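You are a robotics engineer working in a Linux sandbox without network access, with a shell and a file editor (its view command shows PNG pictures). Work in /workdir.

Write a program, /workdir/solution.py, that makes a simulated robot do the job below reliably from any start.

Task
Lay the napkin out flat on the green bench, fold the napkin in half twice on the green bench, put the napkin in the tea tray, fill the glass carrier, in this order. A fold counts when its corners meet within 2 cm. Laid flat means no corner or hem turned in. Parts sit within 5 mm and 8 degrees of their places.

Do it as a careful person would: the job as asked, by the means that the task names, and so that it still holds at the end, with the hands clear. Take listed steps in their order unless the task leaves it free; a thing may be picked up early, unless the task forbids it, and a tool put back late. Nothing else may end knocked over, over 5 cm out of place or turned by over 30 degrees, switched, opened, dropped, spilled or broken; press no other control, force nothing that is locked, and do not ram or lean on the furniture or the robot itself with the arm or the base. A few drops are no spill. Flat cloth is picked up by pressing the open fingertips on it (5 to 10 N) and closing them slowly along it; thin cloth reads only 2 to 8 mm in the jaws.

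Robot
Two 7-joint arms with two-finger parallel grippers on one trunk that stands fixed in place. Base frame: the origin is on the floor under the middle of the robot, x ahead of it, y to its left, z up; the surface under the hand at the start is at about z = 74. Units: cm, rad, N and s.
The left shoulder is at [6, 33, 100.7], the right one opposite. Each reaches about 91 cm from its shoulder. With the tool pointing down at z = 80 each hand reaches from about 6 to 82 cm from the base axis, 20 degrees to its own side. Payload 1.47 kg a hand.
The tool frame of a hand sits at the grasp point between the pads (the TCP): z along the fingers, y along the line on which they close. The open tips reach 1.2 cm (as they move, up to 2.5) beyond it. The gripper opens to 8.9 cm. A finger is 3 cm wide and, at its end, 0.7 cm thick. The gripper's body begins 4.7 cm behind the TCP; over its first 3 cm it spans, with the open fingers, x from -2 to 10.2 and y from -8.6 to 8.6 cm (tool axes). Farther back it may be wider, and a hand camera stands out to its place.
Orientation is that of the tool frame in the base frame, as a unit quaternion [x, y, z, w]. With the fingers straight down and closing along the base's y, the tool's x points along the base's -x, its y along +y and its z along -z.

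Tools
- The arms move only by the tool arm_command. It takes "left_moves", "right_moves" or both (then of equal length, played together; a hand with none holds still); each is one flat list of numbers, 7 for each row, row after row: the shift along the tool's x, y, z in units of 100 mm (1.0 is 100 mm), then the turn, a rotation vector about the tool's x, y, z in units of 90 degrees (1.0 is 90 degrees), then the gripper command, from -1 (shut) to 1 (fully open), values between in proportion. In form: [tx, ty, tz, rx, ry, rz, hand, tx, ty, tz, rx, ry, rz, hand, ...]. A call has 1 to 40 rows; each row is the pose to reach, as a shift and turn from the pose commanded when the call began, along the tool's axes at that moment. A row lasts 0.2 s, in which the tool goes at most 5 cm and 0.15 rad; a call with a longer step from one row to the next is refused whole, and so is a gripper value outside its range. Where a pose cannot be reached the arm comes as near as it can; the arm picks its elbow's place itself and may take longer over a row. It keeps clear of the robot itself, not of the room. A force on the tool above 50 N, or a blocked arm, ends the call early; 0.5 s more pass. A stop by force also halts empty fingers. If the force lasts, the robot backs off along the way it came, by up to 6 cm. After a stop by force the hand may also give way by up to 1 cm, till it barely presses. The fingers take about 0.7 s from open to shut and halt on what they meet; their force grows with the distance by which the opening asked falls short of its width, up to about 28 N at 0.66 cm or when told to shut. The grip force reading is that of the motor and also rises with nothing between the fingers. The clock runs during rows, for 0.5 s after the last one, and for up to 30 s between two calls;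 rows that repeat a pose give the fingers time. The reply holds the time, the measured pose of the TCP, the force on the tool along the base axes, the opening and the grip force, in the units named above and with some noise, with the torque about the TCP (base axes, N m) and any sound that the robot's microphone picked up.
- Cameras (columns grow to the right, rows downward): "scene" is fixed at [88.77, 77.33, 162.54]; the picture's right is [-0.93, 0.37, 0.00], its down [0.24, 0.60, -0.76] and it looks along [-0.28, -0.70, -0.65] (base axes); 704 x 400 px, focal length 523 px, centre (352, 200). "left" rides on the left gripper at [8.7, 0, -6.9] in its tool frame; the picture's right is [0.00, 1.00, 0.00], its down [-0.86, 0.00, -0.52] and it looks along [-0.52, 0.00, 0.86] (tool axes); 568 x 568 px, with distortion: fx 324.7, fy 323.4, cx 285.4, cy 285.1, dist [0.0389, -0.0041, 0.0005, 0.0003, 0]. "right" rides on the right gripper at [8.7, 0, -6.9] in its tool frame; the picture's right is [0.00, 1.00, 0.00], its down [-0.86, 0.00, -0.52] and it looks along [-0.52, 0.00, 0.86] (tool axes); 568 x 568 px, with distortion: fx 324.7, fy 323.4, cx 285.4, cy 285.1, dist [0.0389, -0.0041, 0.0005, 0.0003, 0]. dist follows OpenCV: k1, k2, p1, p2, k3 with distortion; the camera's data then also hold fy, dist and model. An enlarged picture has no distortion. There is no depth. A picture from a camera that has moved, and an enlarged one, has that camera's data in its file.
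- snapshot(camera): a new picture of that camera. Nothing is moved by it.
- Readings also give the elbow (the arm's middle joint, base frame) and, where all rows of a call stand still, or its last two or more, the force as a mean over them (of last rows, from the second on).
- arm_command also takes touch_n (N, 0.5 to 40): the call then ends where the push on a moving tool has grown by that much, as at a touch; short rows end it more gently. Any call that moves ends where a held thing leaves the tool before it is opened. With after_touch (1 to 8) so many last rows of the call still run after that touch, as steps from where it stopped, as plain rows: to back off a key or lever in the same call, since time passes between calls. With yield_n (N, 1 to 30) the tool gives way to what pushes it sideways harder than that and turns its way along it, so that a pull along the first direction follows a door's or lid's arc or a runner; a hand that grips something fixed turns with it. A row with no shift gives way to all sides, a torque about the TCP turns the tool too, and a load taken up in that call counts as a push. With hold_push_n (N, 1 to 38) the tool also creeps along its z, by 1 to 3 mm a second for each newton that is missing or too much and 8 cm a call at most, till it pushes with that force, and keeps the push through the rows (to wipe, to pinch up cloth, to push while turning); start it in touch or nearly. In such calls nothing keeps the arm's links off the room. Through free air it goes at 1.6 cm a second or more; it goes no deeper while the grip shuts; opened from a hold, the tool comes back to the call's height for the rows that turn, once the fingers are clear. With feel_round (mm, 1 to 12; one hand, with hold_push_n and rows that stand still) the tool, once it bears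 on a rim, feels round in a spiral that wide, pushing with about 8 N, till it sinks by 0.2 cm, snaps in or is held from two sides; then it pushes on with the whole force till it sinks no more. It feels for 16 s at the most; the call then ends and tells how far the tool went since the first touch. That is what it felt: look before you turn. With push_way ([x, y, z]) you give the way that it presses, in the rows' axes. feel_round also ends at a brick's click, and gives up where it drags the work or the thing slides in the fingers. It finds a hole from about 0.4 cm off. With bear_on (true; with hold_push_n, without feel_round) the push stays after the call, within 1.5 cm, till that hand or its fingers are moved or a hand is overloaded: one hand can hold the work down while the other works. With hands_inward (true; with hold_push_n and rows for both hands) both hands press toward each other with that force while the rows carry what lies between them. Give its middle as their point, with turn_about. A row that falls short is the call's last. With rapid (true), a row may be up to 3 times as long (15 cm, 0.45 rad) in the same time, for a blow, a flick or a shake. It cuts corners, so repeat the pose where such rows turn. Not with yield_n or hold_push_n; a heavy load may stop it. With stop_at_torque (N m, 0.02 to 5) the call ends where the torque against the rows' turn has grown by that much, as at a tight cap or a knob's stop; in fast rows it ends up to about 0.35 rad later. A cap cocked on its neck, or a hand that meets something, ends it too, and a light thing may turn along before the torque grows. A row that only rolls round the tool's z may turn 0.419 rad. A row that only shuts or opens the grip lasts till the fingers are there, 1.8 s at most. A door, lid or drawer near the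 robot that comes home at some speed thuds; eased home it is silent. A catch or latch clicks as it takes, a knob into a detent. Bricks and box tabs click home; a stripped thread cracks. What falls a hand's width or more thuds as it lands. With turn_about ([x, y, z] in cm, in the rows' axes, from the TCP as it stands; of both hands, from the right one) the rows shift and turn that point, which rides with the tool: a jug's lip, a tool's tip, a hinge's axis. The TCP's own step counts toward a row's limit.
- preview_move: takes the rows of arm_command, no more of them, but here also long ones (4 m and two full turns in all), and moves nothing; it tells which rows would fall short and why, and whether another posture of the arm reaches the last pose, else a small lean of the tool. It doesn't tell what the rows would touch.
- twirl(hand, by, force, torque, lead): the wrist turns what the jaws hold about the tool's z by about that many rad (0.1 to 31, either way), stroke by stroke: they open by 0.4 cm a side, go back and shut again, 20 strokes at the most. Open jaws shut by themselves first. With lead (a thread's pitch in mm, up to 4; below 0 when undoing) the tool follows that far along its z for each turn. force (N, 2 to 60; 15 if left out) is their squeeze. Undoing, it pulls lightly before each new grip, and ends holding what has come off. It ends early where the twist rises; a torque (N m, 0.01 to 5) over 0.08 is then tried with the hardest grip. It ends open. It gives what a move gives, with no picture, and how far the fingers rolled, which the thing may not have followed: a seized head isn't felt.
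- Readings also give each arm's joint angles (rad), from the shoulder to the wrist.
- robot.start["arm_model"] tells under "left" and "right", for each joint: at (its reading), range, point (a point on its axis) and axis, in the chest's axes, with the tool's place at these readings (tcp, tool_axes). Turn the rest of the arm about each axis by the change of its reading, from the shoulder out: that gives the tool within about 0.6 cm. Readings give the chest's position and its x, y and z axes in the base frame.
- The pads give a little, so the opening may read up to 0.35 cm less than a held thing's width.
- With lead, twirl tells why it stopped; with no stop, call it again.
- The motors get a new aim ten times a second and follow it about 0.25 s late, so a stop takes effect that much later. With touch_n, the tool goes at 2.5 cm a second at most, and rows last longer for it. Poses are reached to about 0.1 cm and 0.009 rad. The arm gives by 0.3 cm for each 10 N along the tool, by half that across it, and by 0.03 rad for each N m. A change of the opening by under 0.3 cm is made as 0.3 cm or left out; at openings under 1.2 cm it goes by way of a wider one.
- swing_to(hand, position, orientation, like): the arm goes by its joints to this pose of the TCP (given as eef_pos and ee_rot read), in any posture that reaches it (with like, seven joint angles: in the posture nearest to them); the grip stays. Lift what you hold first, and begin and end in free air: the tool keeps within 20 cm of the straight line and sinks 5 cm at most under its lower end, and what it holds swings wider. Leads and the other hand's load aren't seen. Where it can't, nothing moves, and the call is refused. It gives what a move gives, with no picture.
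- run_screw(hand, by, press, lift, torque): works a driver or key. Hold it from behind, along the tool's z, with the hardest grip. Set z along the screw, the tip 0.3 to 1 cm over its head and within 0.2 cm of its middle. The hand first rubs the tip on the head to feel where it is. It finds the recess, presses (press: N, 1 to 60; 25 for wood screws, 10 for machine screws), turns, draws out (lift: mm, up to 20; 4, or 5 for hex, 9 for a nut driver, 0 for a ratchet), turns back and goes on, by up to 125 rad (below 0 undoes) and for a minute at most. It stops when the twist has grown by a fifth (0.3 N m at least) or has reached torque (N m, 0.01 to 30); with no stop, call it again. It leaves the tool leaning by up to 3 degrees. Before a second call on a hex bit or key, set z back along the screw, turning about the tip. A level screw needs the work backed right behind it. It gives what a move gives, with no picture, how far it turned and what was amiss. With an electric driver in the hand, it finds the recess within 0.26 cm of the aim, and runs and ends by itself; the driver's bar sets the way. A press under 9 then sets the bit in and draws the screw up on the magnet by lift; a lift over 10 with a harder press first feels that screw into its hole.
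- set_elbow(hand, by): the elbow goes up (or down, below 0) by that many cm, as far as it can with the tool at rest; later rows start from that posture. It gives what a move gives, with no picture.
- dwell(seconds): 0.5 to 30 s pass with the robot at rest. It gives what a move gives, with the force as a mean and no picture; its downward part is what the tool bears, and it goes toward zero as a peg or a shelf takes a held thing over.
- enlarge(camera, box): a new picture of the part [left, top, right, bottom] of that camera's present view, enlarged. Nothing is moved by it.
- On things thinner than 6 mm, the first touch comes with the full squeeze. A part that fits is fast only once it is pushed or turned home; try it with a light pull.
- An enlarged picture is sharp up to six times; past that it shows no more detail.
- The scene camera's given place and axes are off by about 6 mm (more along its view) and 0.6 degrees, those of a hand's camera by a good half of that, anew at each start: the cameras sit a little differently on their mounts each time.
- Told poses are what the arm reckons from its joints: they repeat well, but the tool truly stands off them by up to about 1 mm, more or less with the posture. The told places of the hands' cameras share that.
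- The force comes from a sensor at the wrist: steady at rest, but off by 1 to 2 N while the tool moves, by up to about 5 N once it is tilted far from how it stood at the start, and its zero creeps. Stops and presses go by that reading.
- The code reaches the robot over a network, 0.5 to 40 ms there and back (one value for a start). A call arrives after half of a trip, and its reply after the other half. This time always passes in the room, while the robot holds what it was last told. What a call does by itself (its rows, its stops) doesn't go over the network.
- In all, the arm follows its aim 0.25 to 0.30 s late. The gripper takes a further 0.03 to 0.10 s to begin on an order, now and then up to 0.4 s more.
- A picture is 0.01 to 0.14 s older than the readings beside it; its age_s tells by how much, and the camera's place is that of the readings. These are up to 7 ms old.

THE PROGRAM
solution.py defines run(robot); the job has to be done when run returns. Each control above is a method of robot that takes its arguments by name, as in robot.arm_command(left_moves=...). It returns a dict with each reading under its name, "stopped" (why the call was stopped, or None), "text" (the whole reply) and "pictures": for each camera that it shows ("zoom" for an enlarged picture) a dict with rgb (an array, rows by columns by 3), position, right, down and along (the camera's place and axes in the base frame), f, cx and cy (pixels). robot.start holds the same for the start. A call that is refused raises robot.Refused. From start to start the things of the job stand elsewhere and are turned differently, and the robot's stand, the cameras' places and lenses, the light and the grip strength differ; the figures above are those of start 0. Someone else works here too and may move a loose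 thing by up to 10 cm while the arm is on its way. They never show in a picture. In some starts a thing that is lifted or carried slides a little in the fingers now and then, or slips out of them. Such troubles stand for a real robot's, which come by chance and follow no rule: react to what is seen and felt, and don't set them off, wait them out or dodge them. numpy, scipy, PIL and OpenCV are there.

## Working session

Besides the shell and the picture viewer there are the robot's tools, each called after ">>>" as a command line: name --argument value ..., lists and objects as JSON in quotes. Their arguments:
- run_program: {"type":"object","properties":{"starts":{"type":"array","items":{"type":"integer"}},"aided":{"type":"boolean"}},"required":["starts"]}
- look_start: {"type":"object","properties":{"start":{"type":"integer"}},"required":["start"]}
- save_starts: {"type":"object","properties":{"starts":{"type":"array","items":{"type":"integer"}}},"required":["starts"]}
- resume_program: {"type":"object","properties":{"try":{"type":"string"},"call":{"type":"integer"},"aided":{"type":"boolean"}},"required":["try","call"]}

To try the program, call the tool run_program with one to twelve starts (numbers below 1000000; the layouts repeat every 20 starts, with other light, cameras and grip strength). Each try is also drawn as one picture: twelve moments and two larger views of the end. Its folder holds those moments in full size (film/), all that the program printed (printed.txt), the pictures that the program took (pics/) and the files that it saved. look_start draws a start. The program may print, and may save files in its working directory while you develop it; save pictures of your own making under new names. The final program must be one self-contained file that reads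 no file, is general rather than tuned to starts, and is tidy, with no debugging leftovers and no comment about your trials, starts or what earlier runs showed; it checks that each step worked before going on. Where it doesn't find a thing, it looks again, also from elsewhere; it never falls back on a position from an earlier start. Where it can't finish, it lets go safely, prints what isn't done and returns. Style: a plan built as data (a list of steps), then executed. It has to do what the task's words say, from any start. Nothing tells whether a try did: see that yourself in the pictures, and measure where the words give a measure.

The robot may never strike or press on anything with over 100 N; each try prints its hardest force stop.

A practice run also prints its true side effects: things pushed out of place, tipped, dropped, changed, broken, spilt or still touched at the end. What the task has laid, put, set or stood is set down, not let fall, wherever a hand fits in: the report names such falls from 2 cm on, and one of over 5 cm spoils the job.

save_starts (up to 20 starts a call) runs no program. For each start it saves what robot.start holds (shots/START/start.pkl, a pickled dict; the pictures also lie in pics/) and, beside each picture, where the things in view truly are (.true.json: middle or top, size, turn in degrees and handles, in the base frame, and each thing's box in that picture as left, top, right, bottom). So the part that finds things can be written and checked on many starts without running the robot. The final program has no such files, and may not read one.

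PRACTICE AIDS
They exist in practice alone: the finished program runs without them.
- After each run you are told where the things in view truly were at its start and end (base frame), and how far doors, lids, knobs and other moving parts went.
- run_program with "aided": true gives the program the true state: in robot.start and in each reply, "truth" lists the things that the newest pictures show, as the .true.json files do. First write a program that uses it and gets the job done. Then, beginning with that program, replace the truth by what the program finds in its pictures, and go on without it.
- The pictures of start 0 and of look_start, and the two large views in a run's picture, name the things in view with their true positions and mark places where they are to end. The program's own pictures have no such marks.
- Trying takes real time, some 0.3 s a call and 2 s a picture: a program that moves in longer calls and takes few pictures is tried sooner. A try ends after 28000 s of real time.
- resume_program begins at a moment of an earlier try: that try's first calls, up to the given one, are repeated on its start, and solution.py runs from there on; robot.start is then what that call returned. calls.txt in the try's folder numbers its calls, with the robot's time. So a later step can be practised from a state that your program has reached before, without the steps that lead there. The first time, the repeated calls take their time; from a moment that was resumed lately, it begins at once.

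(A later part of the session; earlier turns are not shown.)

View /workdir/viz/a.jpg

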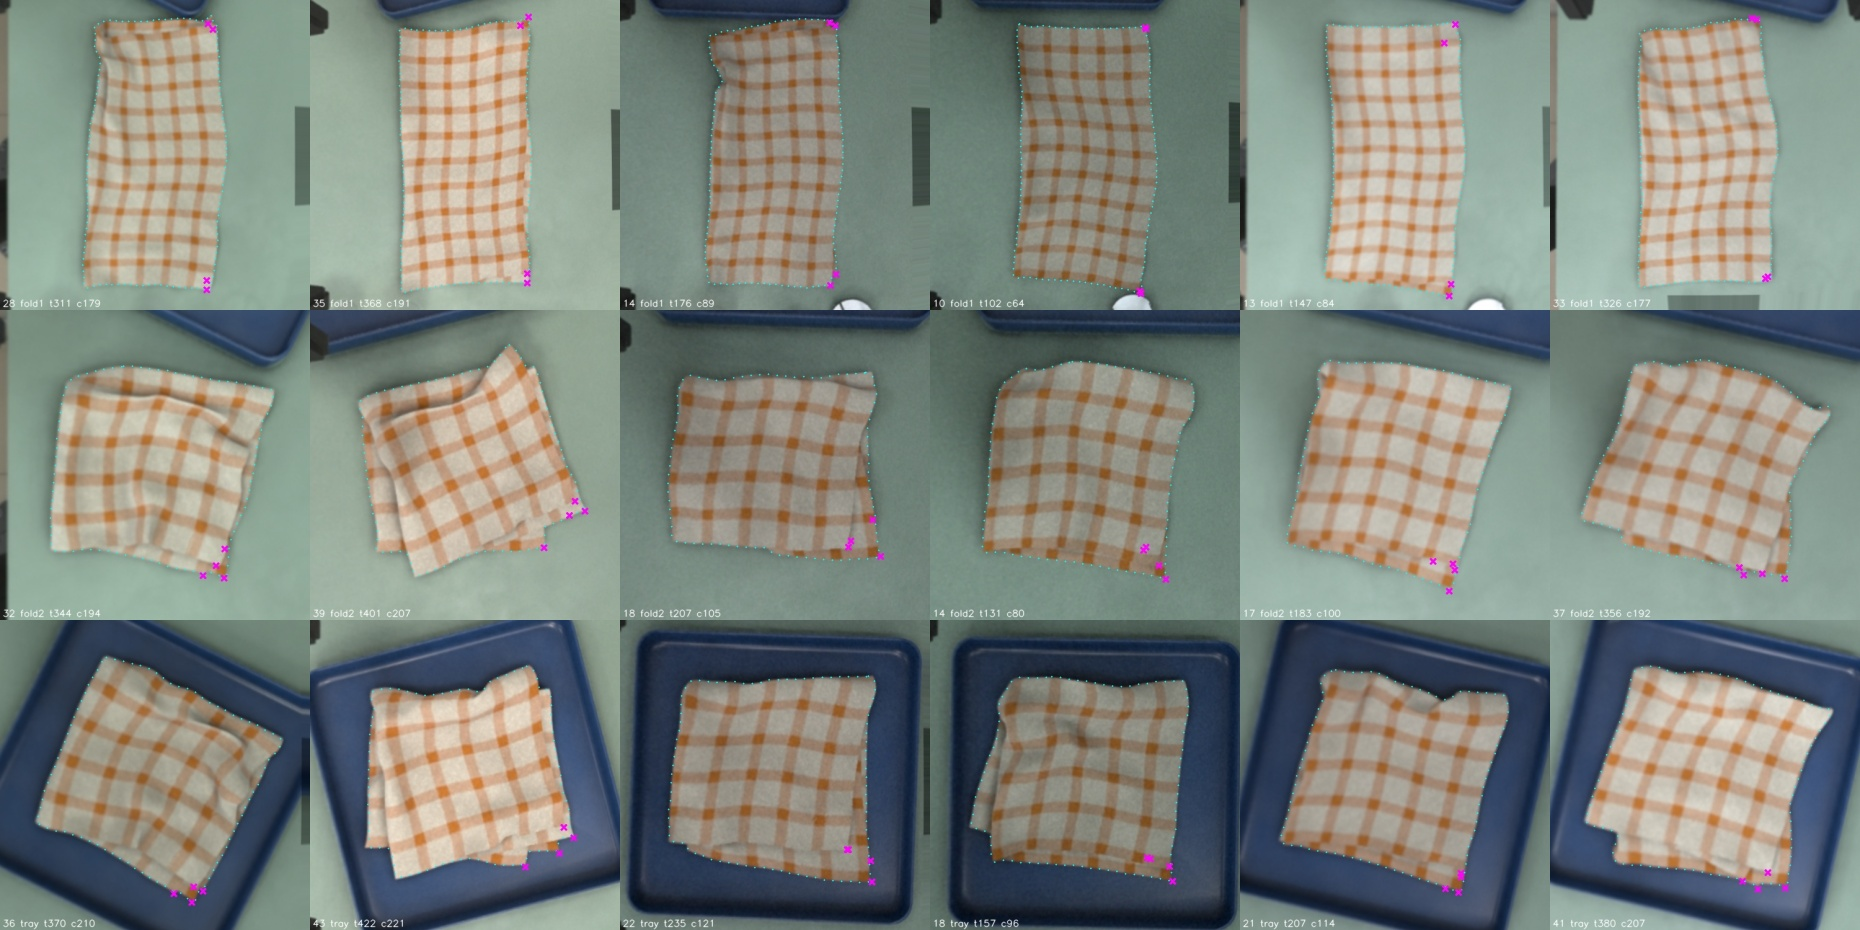

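```bash
cd /workdir && ls runs/026_start44/film runs/026_start41/film | tr '\n' ' '; for s in 41 44 45 47 49; do grep -E "hung call" runs/026_start$s/log.txt | cut -d' ' -f1 | tr '\n' ' '; echo; done; sed -n '/^115 /,/^144 /p' runs/026_start44/log.txt | cut -c1-250
```

```text
runs/026_start41/film: 00_0s.png 01_28s.png 02_48s.png 03_75s.png 04_101s.png 05_120s.png 06_150s.png 07_177s.png 08_233s.png 09_293s.png 10_347s.png 11_410s.png  runs/026_start44/film: 00_0s.png 01_27s.png 02_49s.png 03_73s.png 04_98s.png 05_119s.png 06_151s.png 07_179s.png 08_223s.png 09_282s.png 10_332s.png 11_407s.png 75 127 158 185 212 242 272 303 334 361 
73 100 128 160 189 216 246 275 304 333 362 392 
73 99 203 232 256 286 314 343 372 402 
94 130 155 183 217 250 281 314 
50 238 263 291 332 357 385 411 
115 seen area 1117 whole True call 64 truth [[35.2, -43.1, 74.1], [67.8, -39.2, 74.1], [63.2, -7.1, 74.1], [31.7, -9.8, 74.1]] 0.97 75.2
115 weave 100 area 0.99 corners [0.01 0.08 0.03 1.49] hems [0.26 0.28 0.29 0.91]
115 holds 1.91 180.0 hem {left: ([31.87, -9.97], 0.91, (1, 0), [192., -0., -0.], 102), right: ([35.28, -43.53], 0.93, (1, 1), [185., -0., -0.], 275)} {left: 180.00, right: 180.00}
119 aim left [-0.3 0.13] [0.92]
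119 aim right [-0.19 -0.09] [0.96]
123 lifted [0.24, 0.24]
128 !! stopped in row 3 (right hand): the force on the tool changed by as much as was asked; the [48.52 -6.66 110.14 180. 5.27 -5.73 0.] [48.89 -42.87 109.97 180.23 -0.23 0.11 0.]
128 taut 24.59 run 40 [0.24, 0.24]
128 hung call 72 truth [[47.3, -37.5, 106.0], [50.0, -39.5, 79.1], [50.0, -7.5, 79.4], [47.5, -13.8, 105.2]] 0.15 108.9
132 laid [[33.6, -15.5], [33.6, -38.1]] call 73 truth [[32.1, -39.3, 74.1], [64.1, -41.6, 74.2], [63.7, -9.6, 74.7], [32.3, -15.7, 74.1]] 0.9 76.1
136 ironed [(76.54, [-0.3, -1.7, 2.8]), (76.39, [-0.4, 2.1, 3.1])]
144 seen area 1104 whole True call 81 truth [[30.7, -40.9, 74.1], [63.6, -41.2, 74.2], [64.9, -9.4, 74.8], [32.6, -11.0, 74.1]] 0.97 75.2
```

```bash
cd /workdir && wc -l parts/*.py dev/*.py && cat parts/p1_geometry.py parts/p2_view.py
```

```text
    89 parts/p1_geometry.py
    90 parts/p2_view.py
   178 parts/p3_cloth.py
   154 parts/p4_things.py
   304 parts/p5_arms.py
   167 parts/p6_bench.py
   127 parts/p7_pinch.py
   260 parts/p8_napkin.py
   109 parts/p9_fold.py
   115 parts/pa_glasses.py
     8 dev/build.py
    62 dev/chain.py
    55 dev/dbg.py
    12 dev/draw.py
    20 dev/e1.py
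     9 dev/e2.py
    13 dev/e3.py
     9 dev/e4.py
     9 dev/e5.py
    17 dev/e6.py
    15 dev/e7.py
     4 dev/ed.py
     4 dev/load.py
    44 dev/mock.py
    15 dev/mont.py
    21 dev/opt.py
    16 dev/opt2.py
    31 dev/room.py
     9 dev/sheet.py
    16 dev/short.py
     5 dev/stock.py
    14 dev/t1.py
    20 dev/t2.py
    16 dev/t3.py
    22 dev/t4.py
    16 dev/t5.py
    15 dev/t6.py
    17 dev/t7.py
     5 dev/vx.py
    11 dev/x1.py
    31 dev/x2.py
    36 dev/x3.py
    26 dev/x4.py
    64 dev/x5.py
    15 dev/x6.py
    23 dev/x7.py
    20 dev/xl.py
   102 dev/xlib.py
    39 dev/xm.py
  2479 total
"""Lay a napkin flat, fold it twice, put it in the tea tray and fill the glass carrier.

Lengths are in cm and angles in degrees, all in the robot's base frame.
"""
import itertools
import math
from dataclasses import dataclass, replace
from functools import cached_property

import cv2
import numpy as np
from scipy import ndimage, optimize
from scipy.interpolate import RBFInterpolator
from scipy.spatial import cKDTree
from scipy.spatial.transform import Rotation

# ---------------------------------------------------------------- sizes
BENCH = 74.0                        # height of the bench top
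NAPKIN = 33.5                       # side of the napkin
CHECK, STRIPE = 3.35, 0.92          # period of its checks, width of a stripe
TRAY_HALF, TRAY_BASE, TRAY_ROUND = 12.4, 12.0, 1.8      # half widths, corner radius
TRAY_RIM, TRAY_FLOOR = BENCH + 2.2, BENCH + 0.4
GLASS_RADIUS, GLASS_RIM = 2.7, BENCH + 8.0
RING_RADIUS, RING_OFFSET, RING_HEIGHT = 2.76, 5.2, BENCH + 4.55
WIRE, FLOOR_RADIUS, HANDLE_TOP = 0.16, 3.0, BENCH + 13.3

SHOULDER = {"left": np.array([6.0, 33.0, 100.7]), "right": np.array([6.0, -33.0, 100.7])}
HANDS = tuple(SHOULDER)
SIDE = {"left": 1, "right": -1}
CLEAR = BENCH + 20.0                # a hand travels over everything at this height
OPEN = 8.9                          # widest opening of the jaws
CAMERA = np.array([8.7, 0.0, -6.9])  # place of a hand's camera in its tool frame


class Failure(Exception):
    """A step could not be done."""


class Moved(Failure):
    """Something is no longer where it was last seen."""


# ---------------------------------------------------------------- geometry
def unit(angle):
    """Unit vector(s) in the plane of the bench."""
    return np.stack([np.cos(np.radians(angle)), np.sin(np.radians(angle))], -1)


def heading(vector):
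    return np.degrees(np.arctan2(vector[..., 1], vector[..., 0]))


def norm(vector):
    return np.linalg.norm(vector, axis=-1)


def wrap(angle, period=360.0):
    return (angle + period / 2) % period - period / 2


def turned(vector, angle):
    return norm(vector) * unit(heading(vector) + angle)


def between(start, goal, share):
    return start + share * (goal - start)


def at_height(xy, z):
    xy = np.asarray(xy, float)
    return np.concatenate([xy, np.broadcast_to(z, xy.shape[:-1])[..., None]], -1)


def crossing(point_a, way_a, point_b, way_b):
    """Where two lines in the plane meet."""
    return point_a + way_a * np.linalg.solve(np.array([way_a, -way_b]).T, point_b - point_a)[0]


def square(centre, turn, half):
    """Corners of a square: near left, near right, far right, far left at turn 0."""
    return centre + half * math.sqrt(2) * unit(turn + np.array([135.0, 225.0, 315.0, 45.0]))


def square_distance(xy, centre, turn, half):
    """Signed distance of points from a square's outline, below 0 inside."""
    local = np.abs((xy - centre) @ unit(turn + np.array([0.0, 90.0])).T) - half
    return norm(np.maximum(local, 0)) + np.minimum(local.max(-1), 0)


# ---------------------------------------------------------------- pictures
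class View:
    """A picture and its camera; mount is the camera's error (shift in cm, turn in degrees)."""

    def __init__(self, picture, mount=np.zeros(6)):
        self.picture = picture
        told = np.array([picture["right"], picture["down"], picture["along"]], float)
        self.place = np.array(picture["position"], float) + mount[:3] @ told
        self.axes = Rotation.from_rotvec(mount[3:], degrees=True).as_matrix() @ told

    def pixels(self, points):
        """Where points of the room show in the picture (column, row)."""
        picture = self.picture
        local = (points - self.place) @ self.axes.T
        depth = np.maximum(local[..., 2], 0.1)
        x, y = local[..., 0] / depth, local[..., 1] / depth
        if picture.get("dist") is not None:
            k1, k2, p1, p2, k3 = picture["dist"]
            r2 = np.minimum(x * x + y * y, 3.0)
            gain = 1 + r2 * (k1 + r2 * (k2 + r2 * k3))
            x, y = (x * gain + 2 * p1 * x * y + p2 * (r2 + 2 * x * x),
                    y * gain + p1 * (r2 + 2 * y * y) + 2 * p2 * x * y)
        return np.stack([x * picture["f"] + picture["cx"],
                         y * picture.get("fy", picture["f"]) + picture["cy"]], -1)


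class Map:
    """A view redrawn as seen from straight above, true to scale at one height."""

    def __init__(self, view, centre, half, z=BENCH, cell=0.1):
        self.view, self.z, self.cell = view, z, cell
        self.origin = np.asarray(centre, float) - half
        steps = np.arange(0, 2 * half, cell)
        self.grid = self.origin + np.stack(np.meshgrid(steps, steps), -1)
        pixels = view.pixels(at_height(self.grid, z)).astype(np.float32)
        rgb = view.picture["rgb"].astype(np.float32)
        self.seen = ((pixels > 1) & (pixels < np.array(rgb.shape[1::-1]) - 2)).all(-1)
        rgb = cv2.remap(cv2.GaussianBlur(rgb, (0, 0), 0.6), pixels[..., 0], pixels[..., 1],
                        cv2.INTER_LINEAR, borderMode=cv2.BORDER_REPLICATE)
        self.rgb = rgb  # DBG
        logs = np.log(rgb + 4)
        red, blue = logs[..., 0] - logs[..., 1], logs[..., 2] - logs[..., 1]
        green = self.seen & (0.65 * red + 0.35 * blue < -0.04) & (blue < 0.12) & (rgb[..., 1] > 50)
        if green.mean() < 0.01:
            green = np.ones_like(green)
        # Colours are taken relative to the bench, which cancels the light and the colour cast.
        self.red, self.blue = red - np.median(red[green]), blue - np.median(blue[green])
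        self.pale = 0.65 * self.red + 0.35 * self.blue      # the same in sun and in shade
        self.light = logs[..., 1] - np.median(logs[..., 1][green])

    def sample(self, image, xy):
        index = np.moveaxis((np.asarray(xy) - self.origin) / self.cell, -1, 0)[::-1]
        return ndimage.map_coordinates(image, index, np.float32, order=1, mode="nearest")

    def lifted(self, xy, z):
        """Where points at height z show in this map, and by what factor they are enlarged."""
        eye = self.view.place
        scale = (eye[2] - self.z) / (eye[2] - z)
        return eye[:2] + (xy - eye[:2]) * scale, scale

    def blur(self, image, size):
        return cv2.GaussianBlur(image.astype(np.float32), (0, 0), size / self.cell)

    def distance(self, mask):
        """Distance of every cell from the mask."""
        return cv2.distanceTransform((~mask).astype(np.uint8), cv2.DIST_L2, 5) * self.cell

    def outline(self, mask):
        """The outer edge of a mask, anticlockwise, with a point every millimetre."""
        contours, _ = cv2.findContours(mask.astype(np.uint8), cv2.RETR_EXTERNAL,
                                       cv2.CHAIN_APPROX_NONE)
        contour = max(contours, key=cv2.contourArea)
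        if cv2.contourArea(contour, oriented=True) < 0:
            contour = contour[::-1]
        points = ndimage.gaussian_filter1d(contour[:, 0] * self.cell, 1.2, axis=0, mode="wrap")
        points = np.vstack([points, points[:1]]) + self.origin
        length = np.r_[0, np.cumsum(norm(np.diff(points, axis=0)))]
        even = np.arange(0, length[-1], 0.1)
        return np.stack([np.interp(even, length, column) for column in points.T], -1)


def largest_patch(mask, weight):
    """The connected part of the mask that holds the most weight, with its holes filled."""
    labels, count = ndimage.label(mask)
    if count == 0:
        return mask
    sums = ndimage.sum(weight, labels, np.arange(1, count + 1))
    return ndimage.binary_fill_holes(labels == 1 + np.argmax(sums))
```

```bash
cd /workdir && cat parts/p3_cloth.py
```

```text
# ---------------------------------------------------------------- the napkin in a picture
@dataclass(eq=False)
class Tip:
    """A place on the napkin's outline where a hand could pinch it."""
    xy: np.ndarray
    hems: tuple             # headings of the outline from there, the anticlockwise one first
    cramped: tuple = (0, 0)  # for each hem, how far the outline strays from it where a pinch would be
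    match: float = 0.0      # how well the checks there fit a corner of the napkin
    stripes: tuple = (0, 0)  # for each hem of that corner, 1 if it carries a stripe
    missing: float = None   # at a spread napkin's corner, how far the cloth stays short of it

    @property
    def is_corner(self):
        return self.match > 0.78

    @property
    def doubt(self):
        """0 for a clean corner of the napkin, more for one that is rumpled or turned in."""
        return min(4.0, 15 * max(0.0, 0.93 - self.match)) + 2 * max(0.0, (self.missing or 0.0) - 0.5)

    @property
    def opening(self):
        return (self.hems[1] - self.hems[0]) % 360

    @property
    def outward(self):
        return self.hems[0] + self.opening / 2 + 180

    def pinch_place(self, side):
        return self.xy + ALONG * unit(self.hems[side]) + INSIDE * unit(self.hems[side] + 90 - 180 * side)


@dataclass
class Weave:
    """Tells where the points of a spread layer of the napkin lie."""
    fit: RBFInterpolator
    middle: np.ndarray
    rows: tuple             # how many stripes there are each way
    crossings: int          # how many of their crossings were found

    def at(self, points):
        """The places of points, given in cm along the stripes from the middle, ahead and to the left."""
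        return self.fit(self.middle + np.reshape(points, (-1, 2))).reshape(np.shape(points))


class Cloth:
    """The napkin as one map shows it: its mask, outline and tips."""

    def __init__(self, chart, front=0.0):
        self.chart = chart
        warm = (chart.blur(chart.pale, 0.08) > 0.065) & (chart.blur(chart.red - chart.blue, 0.08) > 0.04)
        red = chart.blur(chart.red, 0.15)
        dots = (red > 0.34) & (red - chart.blur(red, 1.0) > 0.08) & (chart.light > -1.2) & chart.seen
        mask = warm & (chart.light > -1.1) & chart.seen & (chart.grid[..., 0] > front)
        mask = ndimage.binary_opening(mask & (chart.distance(dots) < 4.0), iterations=2)
        self.mask = largest_patch(mask, dots)
        self.area = self.mask.sum() * chart.cell ** 2
        self.found = self.area > 25 and dots[self.mask].mean() > 0.02
        if self.found:
            self.centre = chart.grid[self.mask].mean(0)
            self.outline = chart.outline(self.mask)
            fingers = (chart.light < -0.9) & (chart.blur(chart.blue - chart.red, 0.2) < 0.25)
            hidden = np.pad(~chart.seen[1:-1, 1:-1], 1, constant_values=True)
            hidden |= ndimage.binary_opening(fingers & ~self.mask, iterations=round(0.6 / chart.cell))
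            self.whole = chart.distance(hidden)[self.mask].min() > 0.4

    def tips(self):
        """The pointed places of the outline."""
        line = self.outline
        ahead, behind = np.roll(line, -16, 0) - line, np.roll(line, 16, 0) - line
        angle = (heading(behind) - heading(ahead)) % 360
        sharpest = angle == ndimage.minimum_filter1d(angle, 21, mode="wrap")
        return [self.tip(index) for index in np.flatnonzero(sharpest & (angle < 140))]

    def edges(self):
        """Places all along the outline."""
        return [self.plain_tip(index) for index in range(0, len(self.outline), 30)]

    def corners(self):
        """Where the hems of a spread-out napkin meet or would meet, anticlockwise from near left."""
        line, tips, corners = self.outline, self.tips(), []
        box = cv2.boxPoints(cv2.minAreaRect(line.astype(np.float32)))
        for way in sorted(heading(box - box.mean(0)), key=lambda way: (way - 90) % 360):
            index = (line @ unit(way)).argmax()
            arms = [line[(index + side * np.arange(45, 125)) % len(line)] for side in (1, -1)]
            ways = np.array([arm[40:].mean(0) - arm[:40].mean(0) for arm in arms])
            point = crossing(arms[0].mean(0), ways[0], arms[1].mean(0), ways[1])
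            tip = min(tips, key=lambda tip: norm(tip.xy - point) - 2 * tip.match, default=None)
            missing = max(0.0, (point - line[index]) @ unit(way))
            if tip is None or (not tip.is_corner and missing > 1.0) or norm(tip.xy - point) > 3:
                tip = self.plain_tip(norm(line - point).argmin())
            hems = tip.hems if tip.match > 0.9 else tuple(heading(ways))
            corners.append(replace(tip, hems=hems, missing=missing))
        return corners

    @cached_property
    def weave(self):
        """The checks of the top layer, followed outward from the middle; None if they are not regular."""
        red = self.chart.blur(self.chart.red, 0.3)
        peaks = self.mask & (red == ndimage.maximum_filter(red, round(2.2 / self.chart.cell))) & (red > 0.3)
        dots = cKDTree(self.chart.grid[peaks])
        if dots.n < 16:
            return None
        steps = CHECK * np.mgrid[-6:7, -6:7].reshape(2, -1).T
        places = dots.data[dots.query(self.centre)[1]] + steps @ unit(self.frame(0)[1] + np.array([0, 90]))
        for ring in (1, 2, 3, 4, 5, 6, 6, 6):
            gap, index = dots.query(places)
            near = (gap < 1.1) & (np.abs(steps).max(1) < (ring + 0.5) * CHECK)
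            if near.sum() < 7:
                return None
            fit = RBFInterpolator(steps[near], dots.data[index[near]], smoothing=5)
            places = fit(steps)
        low, high = steps[near].min(0), steps[near].max(0)
        middles = square((low + high) / 2, 0, (CHECK - STRIPE) / 2)     # one of two opposite hems is striped
        return Weave(fit, middles[norm(fit(middles) - self.centre).argmin()],
                     tuple(np.rint((high - low) / CHECK + 1)), near.sum())

    def frame(self, way):
        """The middle, the turn (near to way) and the two sizes of the napkin, taken as a rectangle."""
        turn = way + wrap(cv2.minAreaRect(self.outline.astype(np.float32))[2] - way, 90)
        axes = unit(turn + np.array([0, 90]))
        low, high = np.percentile(self.outline @ axes.T, (9, 91), axis=0)
        return (low + high) / 2 @ axes, turn, high - low

    def is_flat(self):
        """Whether the napkin lies spread out, with every corner and hem where its weave puts it."""
        weave = self.weave if self.area > 0.95 * NAPKIN ** 2 else None
        if weave is None or weave.rows != (10, 10) or weave.crossings < 95:
            return False
        corners = square(0, 0, NAPKIN / 2)
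        stray = cKDTree(self.outline).query(weave.at(np.linspace(corners, np.roll(corners, 1, 0), 30)))[0]
        trace("   weave", weave.crossings, "area", self.area / NAPKIN ** 2, "corners", stray[0], "hems", stray[3:-3].max(0))  # DBG
        return stray.max() < EXP["stray"]

    def plain_tip(self, index):
        """The tip at an outline point, with the ways that the outline takes from there."""
        line = self.outline
        arms = [line[(index + way * np.arange(4, 64)) % len(line)] - line[index] for way in (1, -1)]
        hems = [heading(arm[20:40].mean(0) - arm[:15].mean(0)) for arm in arms]
        return Tip(line[index], tuple(hems), tuple(np.abs(arm @ unit(hem + 90)).mean()
                                                    for arm, hem in zip(arms, hems)))

    def tip(self, index):
        """Fit the checks beside an outline point to each kind of corner that the napkin has."""
        line = self.outline
        arms = [line[(index + way * np.arange(4, 24)) % len(line)] for way in (1, -1)]
        ways = np.array([arm[10:].mean(0) - arm[:10].mean(0) for arm in arms])
        ways /= norm(ways)[:, None]
        tip = self.plain_tip(index)
        if not 45 < (heading(ways[1]) - heading(ways[0])) % 360 < 130:
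            return tip
        point = crossing(arms[0].mean(0), ways[0], arms[1].mean(0), ways[1])
        if norm(point - tip.xy) < 0.6:
            tip.xy = point
        steps = np.arange(0.2, 3.9, 0.2)
        u, v = (axis.ravel() for axis in np.meshgrid(steps, steps))
        u, v = u[u + v < 6.0], v[u + v < 6.0]
        sides = [np.array([scale * unit(heading(way) + turn) for scale in (0.78, 0.9, 1.0, 1.08)
                           for turn in (-8, 0, 8)]) for way in ways]
        points = (tip.xy + u[:, None] * sides[0][:, None, None]
                  + v[:, None] * sides[1][None, :, None]).reshape(-1, len(u), 2)
        tone = np.interp(self.chart.sample(self.chart.red, points), (0.15, 0.31, 0.6), (0, 1, 2))
        tone -= tone.mean(1, keepdims=True)
        for first, second in itertools.product((0, 1), repeat=2):
            pattern = stripe_share(u, first) + stripe_share(v, second)
            pattern -= pattern.mean()
            match = (tone @ pattern / (norm(tone) * norm(pattern) + 1e-9)).max()
            if match > tip.match:
                tip.match, tip.stripes = match, (second, first)
        return tip


def stripe_share(distance, hem_is_striped):
    """1 on a stripe and 0 between stripes, at a distance from a hem."""
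    middle = STRIPE / 2 if hem_is_striped else CHECK - STRIPE / 2
    return np.clip((STRIPE / 2 - np.abs(wrap(distance - middle, CHECK))) / 0.3 + 0.5, 0, 1)
```

```bash
cd /workdir && cat parts/p5_arms.py
```

```text
# ---------------------------------------------------------------- poses of a hand
@dataclass(frozen=True)
class Pose:
    """A hand's pose. The jaws close across yaw; lean is the way the fingers point off the vertical."""
    x: float
    y: float
    z: float
    yaw: float = 90.0
    lean_x: float = 0.0
    lean_y: float = 0.0
    grip: float = OPEN

    @property
    def xy(self):
        return np.array([self.x, self.y])

    @property
    def place(self):
        return np.array([self.x, self.y, self.z])

    @property
    def lean(self):
        return np.array([self.lean_x, self.lean_y])

    @cached_property
    def axes(self):
        tilt = cv2.Rodrigues(np.radians([self.lean_y, -self.lean_x, 0.0]))[0]
        cos, sin = unit(self.yaw)
        return tilt @ np.array([[-cos, -sin, 0], [-sin, cos, 0], [0, 0, -1]])

    @property
    def tip(self):
        """The point between the fingertips."""
        return self.place + tip_length(self.grip) * self.axes[:, 2]

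    @property
    def numbers(self):
        return np.array([self.x, self.y, self.z, self.yaw, self.lean_x, self.lean_y, self.grip])

    def but(self, xy=None, lean=None, **changes):
        if xy is not None:
            changes.update(x=xy[0], y=xy[1])
        if lean is not None:
            changes.update(lean_x=lean[0], lean_y=lean[1])
        return replace(self, **changes)

    def raised(self, height):
        return self.but(z=self.z + height)

    def over(self, height, surface=BENCH):
        """The same pose with the lowest point of the fingertips that high over a surface."""
        down = np.abs(self.axes[2])
        return self.but(z=surface + height + down @ [1.0, self.grip / 2 + 0.5, tip_length(self.grip)])

    def tip_at(self, xy):
        """The same pose with the point between the fingertips over xy."""
        return self.but(xy=xy - tip_length(self.grip) * self.axes[:2, 2])


def tip_length(grip):
    """How far the fingertips reach beyond the TCP."""
    return np.interp(grip, (0, 2, 4.5, 6, 7.5, OPEN), (2.55, 2.55, 2.4, 2.15, 1.75, 1.2))


def wrist_of(hand, pose):
    along = pose.axes[:, 2]
    flange = pose.place - 24.7 * along
    across = SHOULDER[hand] - flange
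    across = across - (across @ along) * along
    return flange + 7.6 * across / norm(across)


def bearing(hand, xy):
    return heading(xy - SHOULDER[hand][:2])


def elbow_of(hand, wrist):
    """The place of the elbow when it stands straight up between shoulder and wrist."""
    span = norm(wrist - SHOULDER[hand])
    way = (wrist - SHOULDER[hand]) / span
    up = np.array([0, 0, 1.0]) - way[2] * way
    along = np.clip((span ** 2 + 29.8 ** 2 - 35.1 ** 2) / (2 * span), -29.8, 29.8)
    return SHOULDER[hand] + along * way + math.sqrt(29.8 ** 2 - along ** 2) * up / norm(up)


def within_reach(hand, pose):
    """Whether the arm takes this pose, with the wrist bent and the last joint inside its range."""
    wrist = wrist_of(hand, pose)
    forearm = wrist - elbow_of(hand, wrist)
    return (14 < norm(wrist - SHOULDER[hand]) < 62.7 and forearm @ pose.axes[:, 2] < 0.9 * norm(forearm)
            and norm((wrist - SHOULDER[hand])[:2]) > 10 and norm(pose.xy - SHOULDER[hand][:2]) > 24
            and 22 < pose.yaw - bearing(hand, pose.xy) < 338)


def leant_to_reach(hand, pose):
    """The pose with as much outward lean added as the arm needs to reach it."""
    for extra in range(0, 60, 2):
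        leant = pose.but(lean=pose.lean + extra * unit(bearing(hand, pose.xy)))
        if norm(wrist_of(hand, leant) - SHOULDER[hand]) < 61.5 or norm(leant.lean) > 52:
            break
    return leant


def tips_pose(hand, xy, height, yaw, grip=0.0, lean=(0, 0)):
    """The pose that has the fingertips this high over xy, leaning outward if the reach asks for it."""
    for extra in range(0, 60, 2):
        pose = Pose(0, 0, 0, yaw, *(lean + extra * unit(bearing(hand, xy))), grip).over(height).tip_at(xy)
        if norm(wrist_of(hand, pose) - SHOULDER[hand]) < 61.5 or norm(pose.lean) > 52:
            break
    return pose


def hand_points(pose):
    """Points that fill the shape of the fingers, the gripper and its camera."""
    half, tip = pose.grip / 2, tip_length(pose.grip)
    flare = 5.0 + 0.8 * half
    boxes = [((-2.3, 2.3), (-flare, flare), (-8, -4.4)), ((-3.7, 3.7), (-5.2, 5.2), (-15, -8)),
             ((-5.6, -3.7), (-2.5, 2.5), (-12, -7.7)), ((7.4, 10.9), (-1.5, 1.5), (-10, -6.3)),
             ((3.7, 9), (0, 0), (-12, -12))]
    for side in (-1, 1):
        boxes += [((-1.5, 1.5), (side * half, side * (half + 0.7)), (tip - 0.8, tip)),
                  ((-1.5, 1.5), (side * half, side * (half + 1.4)), (-1.5, tip - 0.8)),
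                  ((-1.8, 1.8), (side * half, side * (half + 3.0)), (-4.4, -2.5))]
    points = [np.stack(np.meshgrid(*[np.linspace(a, b, 1 + math.ceil(abs(b - a) / 1.6)) for a, b in box]), -1)
              for box in boxes]
    return pose.place + np.vstack([box.reshape(-1, 3) for box in points]) @ pose.axes.T


def arm_points(hand, pose):
    """Points along the middle of the wrist and the forearm, with the elbow up."""
    wrist = wrist_of(hand, pose)
    stem = pose.place - np.arange(16, 29, 3)[:, None] * pose.axes[:, 2]
    return np.vstack([stem, np.linspace(wrist, elbow_of(hand, wrist), 12)])


def gap_between(poses):
    """The least distance between the two arms."""
    parts = [[(hand_points(poses[hand]), 0.3), (arm_points(hand, poses[hand]), 5.0)] for hand in HANDS]
    return min(cKDTree(a).query(b)[0].min() - ra - rb for (a, ra), (b, rb) in itertools.product(*parts))


def clearance(pose, posts):
    """The least distance of a hand from upright cylinders, given as rows (x, y, radius, top)."""
    points = hand_points(pose)[:, None]
    beside, above = norm(points[..., :2] - posts[:, :2]) - posts[:, 2], points[..., 2] - posts[:, 3]
    outside = np.hypot(np.maximum(beside, 0), np.maximum(above, 0))
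    return (outside + np.minimum(np.maximum(beside, above), 0)).min(initial=99.0)


# ---------------------------------------------------------------- moving the arms
class Arms:
    """Moves both arms through poses and keeps their newest readings."""

    def __init__(self, robot):
        self.robot, self.reading = robot, robot.start
        self.grip = {hand: self.width(hand) if robot.start[hand + "_gripper_force"] < 8 else 0.0
                     for hand in HANDS}
        self.mounts = {hand: np.zeros(6) for hand in HANDS}
        self.aside = {"left": 36.0, "right": -45.0}     # y at which an idle hand waits

    def width(self, hand):
        return self.reading[hand + "_gripper_width"]

    def holds(self, hand):
        """Whether a hand is shut on something."""
        return self.grip[hand] == 0 and self.width(hand) > 0.07

    def force(self, hand):
        return np.array(self.reading[hand + "_wrist_force"])

    def pose(self, hand):
        place = np.array(self.reading[hand + "_eef_pos"], float)
        axes = Rotation.from_quat(self.reading[hand + "_ee_rot"]).as_matrix()
        lean = axes[:2, 2] / np.sinc(np.arccos(np.clip(-axes[2, 2], -1, 1)) / np.pi) * 180 / np.pi
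        yaw = -heading((Pose(0, 0, 0, 0, *lean).axes.T @ axes)[:2, 0])
        roll = np.degrees(self.reading[hand + "_joint angles"][6]) * SIDE[hand]
        rough = bearing(hand, place[:2]) + 180 + roll
        return Pose(*place, rough + wrap(yaw - rough), *lean, self.grip[hand])

    def look(self, hand):
        return View(self.robot.snapshot(camera=hand)["pictures"][hand], self.mounts[hand])

    def move(self, *stops, step=4.5, fast=False, **options):
        """Go through stops, each a dict of poses by hand, with "step" for its own cm per row.

        Returns why the move was stopped, or None.
        """
        now = {hand: self.pose(hand).numbers for hand in HANDS if any(hand in stop for stop in stops)}
        rows = []
        for stop in stops:
            goal = {hand: stop[hand].numbers if hand in stop else now[hand] for hand in now}
            count = stop.get("rows", 1)
            for hand in now:
                change = goal[hand] - now[hand]
                count = max(count, math.ceil(norm(change[:3]) / stop.get("step", 9.0 if fast else step)),
                            math.ceil(norm(change[3:6]) / (20 if fast else 7.5)))
            rows += [{hand: Pose(*(now[hand] + (goal[hand] - now[hand]) * (k + 1) / count)) for hand in now}
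                     for k in range(count)]
            now = goal
        while rows:
            count = 1
            while count < min(len(rows), 40) and all(
                    np.abs(pose.numbers - rows[0][hand].numbers)[3:6].sum() < 150
                    for hand, pose in rows[count].items()):
                count += 1
            part, rows = rows[:count], rows[count:]
            moves = {hand + "_moves": [number for row in part for number in self.row(hand, row[hand])]
                     for hand in now}
            try:
                self.reading = self.robot.arm_command(**moves, **options, **({"rapid": True} if fast else {}))
            except self.robot.Refused as refusal:
                trace("refused", refusal)  # DBG
                return str(refusal)
            trace_move(self, part[-1])  # DBG
            self.grip.update({hand: pose.grip for hand, pose in part[-1].items()})
            if self.reading["stopped"]:
                return self.reading["stopped"]
            if "out of reach" in self.reading["text"]:
                return "out of reach"
        return None

    def row(self, hand, goal):
        """A pose as a row of arm_command."""
        now = self.pose(hand)
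        turn = Rotation.from_matrix(now.axes.T @ goal.axes).as_rotvec()
        numbers = [*((goal.place - now.place) @ now.axes / 10), *(turn / (np.pi / 2)),
                   np.clip(2 * goal.grip / OPEN - 1, -1, 1)]
        return [float(number) for number in numbers]

    def arrived(self, poses, slack=0.5):
        return all(norm(self.pose(hand).place - pose.place) < slack
                   and norm((self.pose(hand).numbers - pose.numbers)[3:6]) < 4 for hand, pose in poses.items())

    def untwist(self, hand):
        """Swing an arm whose joints have drifted back to the posture with the elbow straight up."""
        joints = self.reading[hand + "_joint angles"]
        if self.holds(hand) or abs(joints[2]) < 0.7 and abs(joints[4]) < 1.4 and joints[5] > 0:
            return
        pose, side = self.pose(hand), SIDE[hand]
        way = bearing(hand, pose.xy)
        pose = pose.but(z=max(pose.z, CLEAR + 4), yaw=np.clip(pose.yaw, way + 40, way + 320))
        pose = leant_to_reach(hand, pose)
        like = np.radians([-side * way, 0, 0, 120, 0, 70, side * (pose.yaw - way - 180)])
        try:
            self.reading = self.robot.swing_to(hand=hand, position=pose.place.tolist(), like=like.tolist(),
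                                               orientation=Rotation.from_matrix(pose.axes).as_quat().tolist())
            trace_move(self, {hand: pose})  # DBG
        except self.robot.Refused as refusal:
            trace("refused swing", refusal)  # DBG
            return

    def least_gap(self, *stops):
        """The least distance between the arms on the way through stops."""
        now, gaps = {hand: self.pose(hand) for hand in HANDS}, []
        for stop in stops:
            goal = {**now, **stop}
            gaps += [gap_between({hand: Pose(*between(now[hand].numbers, goal[hand].numbers, share))
                                  for hand in HANDS}) for share in np.linspace(0, 1, 7)[1:]]
            now = goal
        return min(gaps)

    def route(self, poses):
        """Stops that lead to poses and keep the arms apart, by a bow to the side if need be; or None."""
        now = {hand: self.pose(hand) for hand in HANDS}
        need = min(5.0, gap_between(now), max(1.5, gap_between({**now, **poses}))) - 0.5
        for bow in (0, 8, 16):
            wide = [{hand: leant_to_reach(hand, ends[hand].but(y=ends[hand].y + bow * SIDE[hand]))
                     for hand in poses} for ends in (now, poses)]
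            stops = wide * bool(bow) + [poses]
            if self.least_gap(*stops) > need:
                return stops
        trace("   no route", self.least_gap(poses), need)  # DBG
        return None

    def park(self, hand):
        """Take a hand to the side, out of the other hand's way."""
        pose = Pose(38, self.aside[hand], CLEAR + 8, np.clip(self.pose(hand).yaw, 60, 270), grip=self.grip[hand])
        if norm(self.pose(hand).place - pose.place) > 2:
            self.travel({hand: pose}, make_way=False)

    def travel(self, poses, make_way=True):
        """Take hands to poses, over everything on the bench. Returns whether they got there."""
        high = {hand: leant_to_reach(hand, pose.but(z=CLEAR)) if pose.z < CLEAR else pose
                for hand, pose in poses.items()}
        for _ in range(2):
            low = {hand: self.pose(hand) for hand in poses if self.pose(hand).z < CLEAR - 0.5}
            if low:
                self.move({hand: leant_to_reach(hand, pose.but(z=CLEAR)) for hand, pose in low.items()},
                          fast=True)
            for hand in HANDS:
                if make_way and hand not in poses and not self.holds(hand) and self.least_gap(high, poses) < 12:
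                    self.park(hand)
            for hand in poses:
                self.untwist(hand)
            stops = self.route(high)
            if stops is None:
                return False
            if high != poses:
                stops += [high, {**poses, "step": 5.0}]
            if self.move(*stops, fast=True) is None and self.arrived(poses):
                return True
        return False
```

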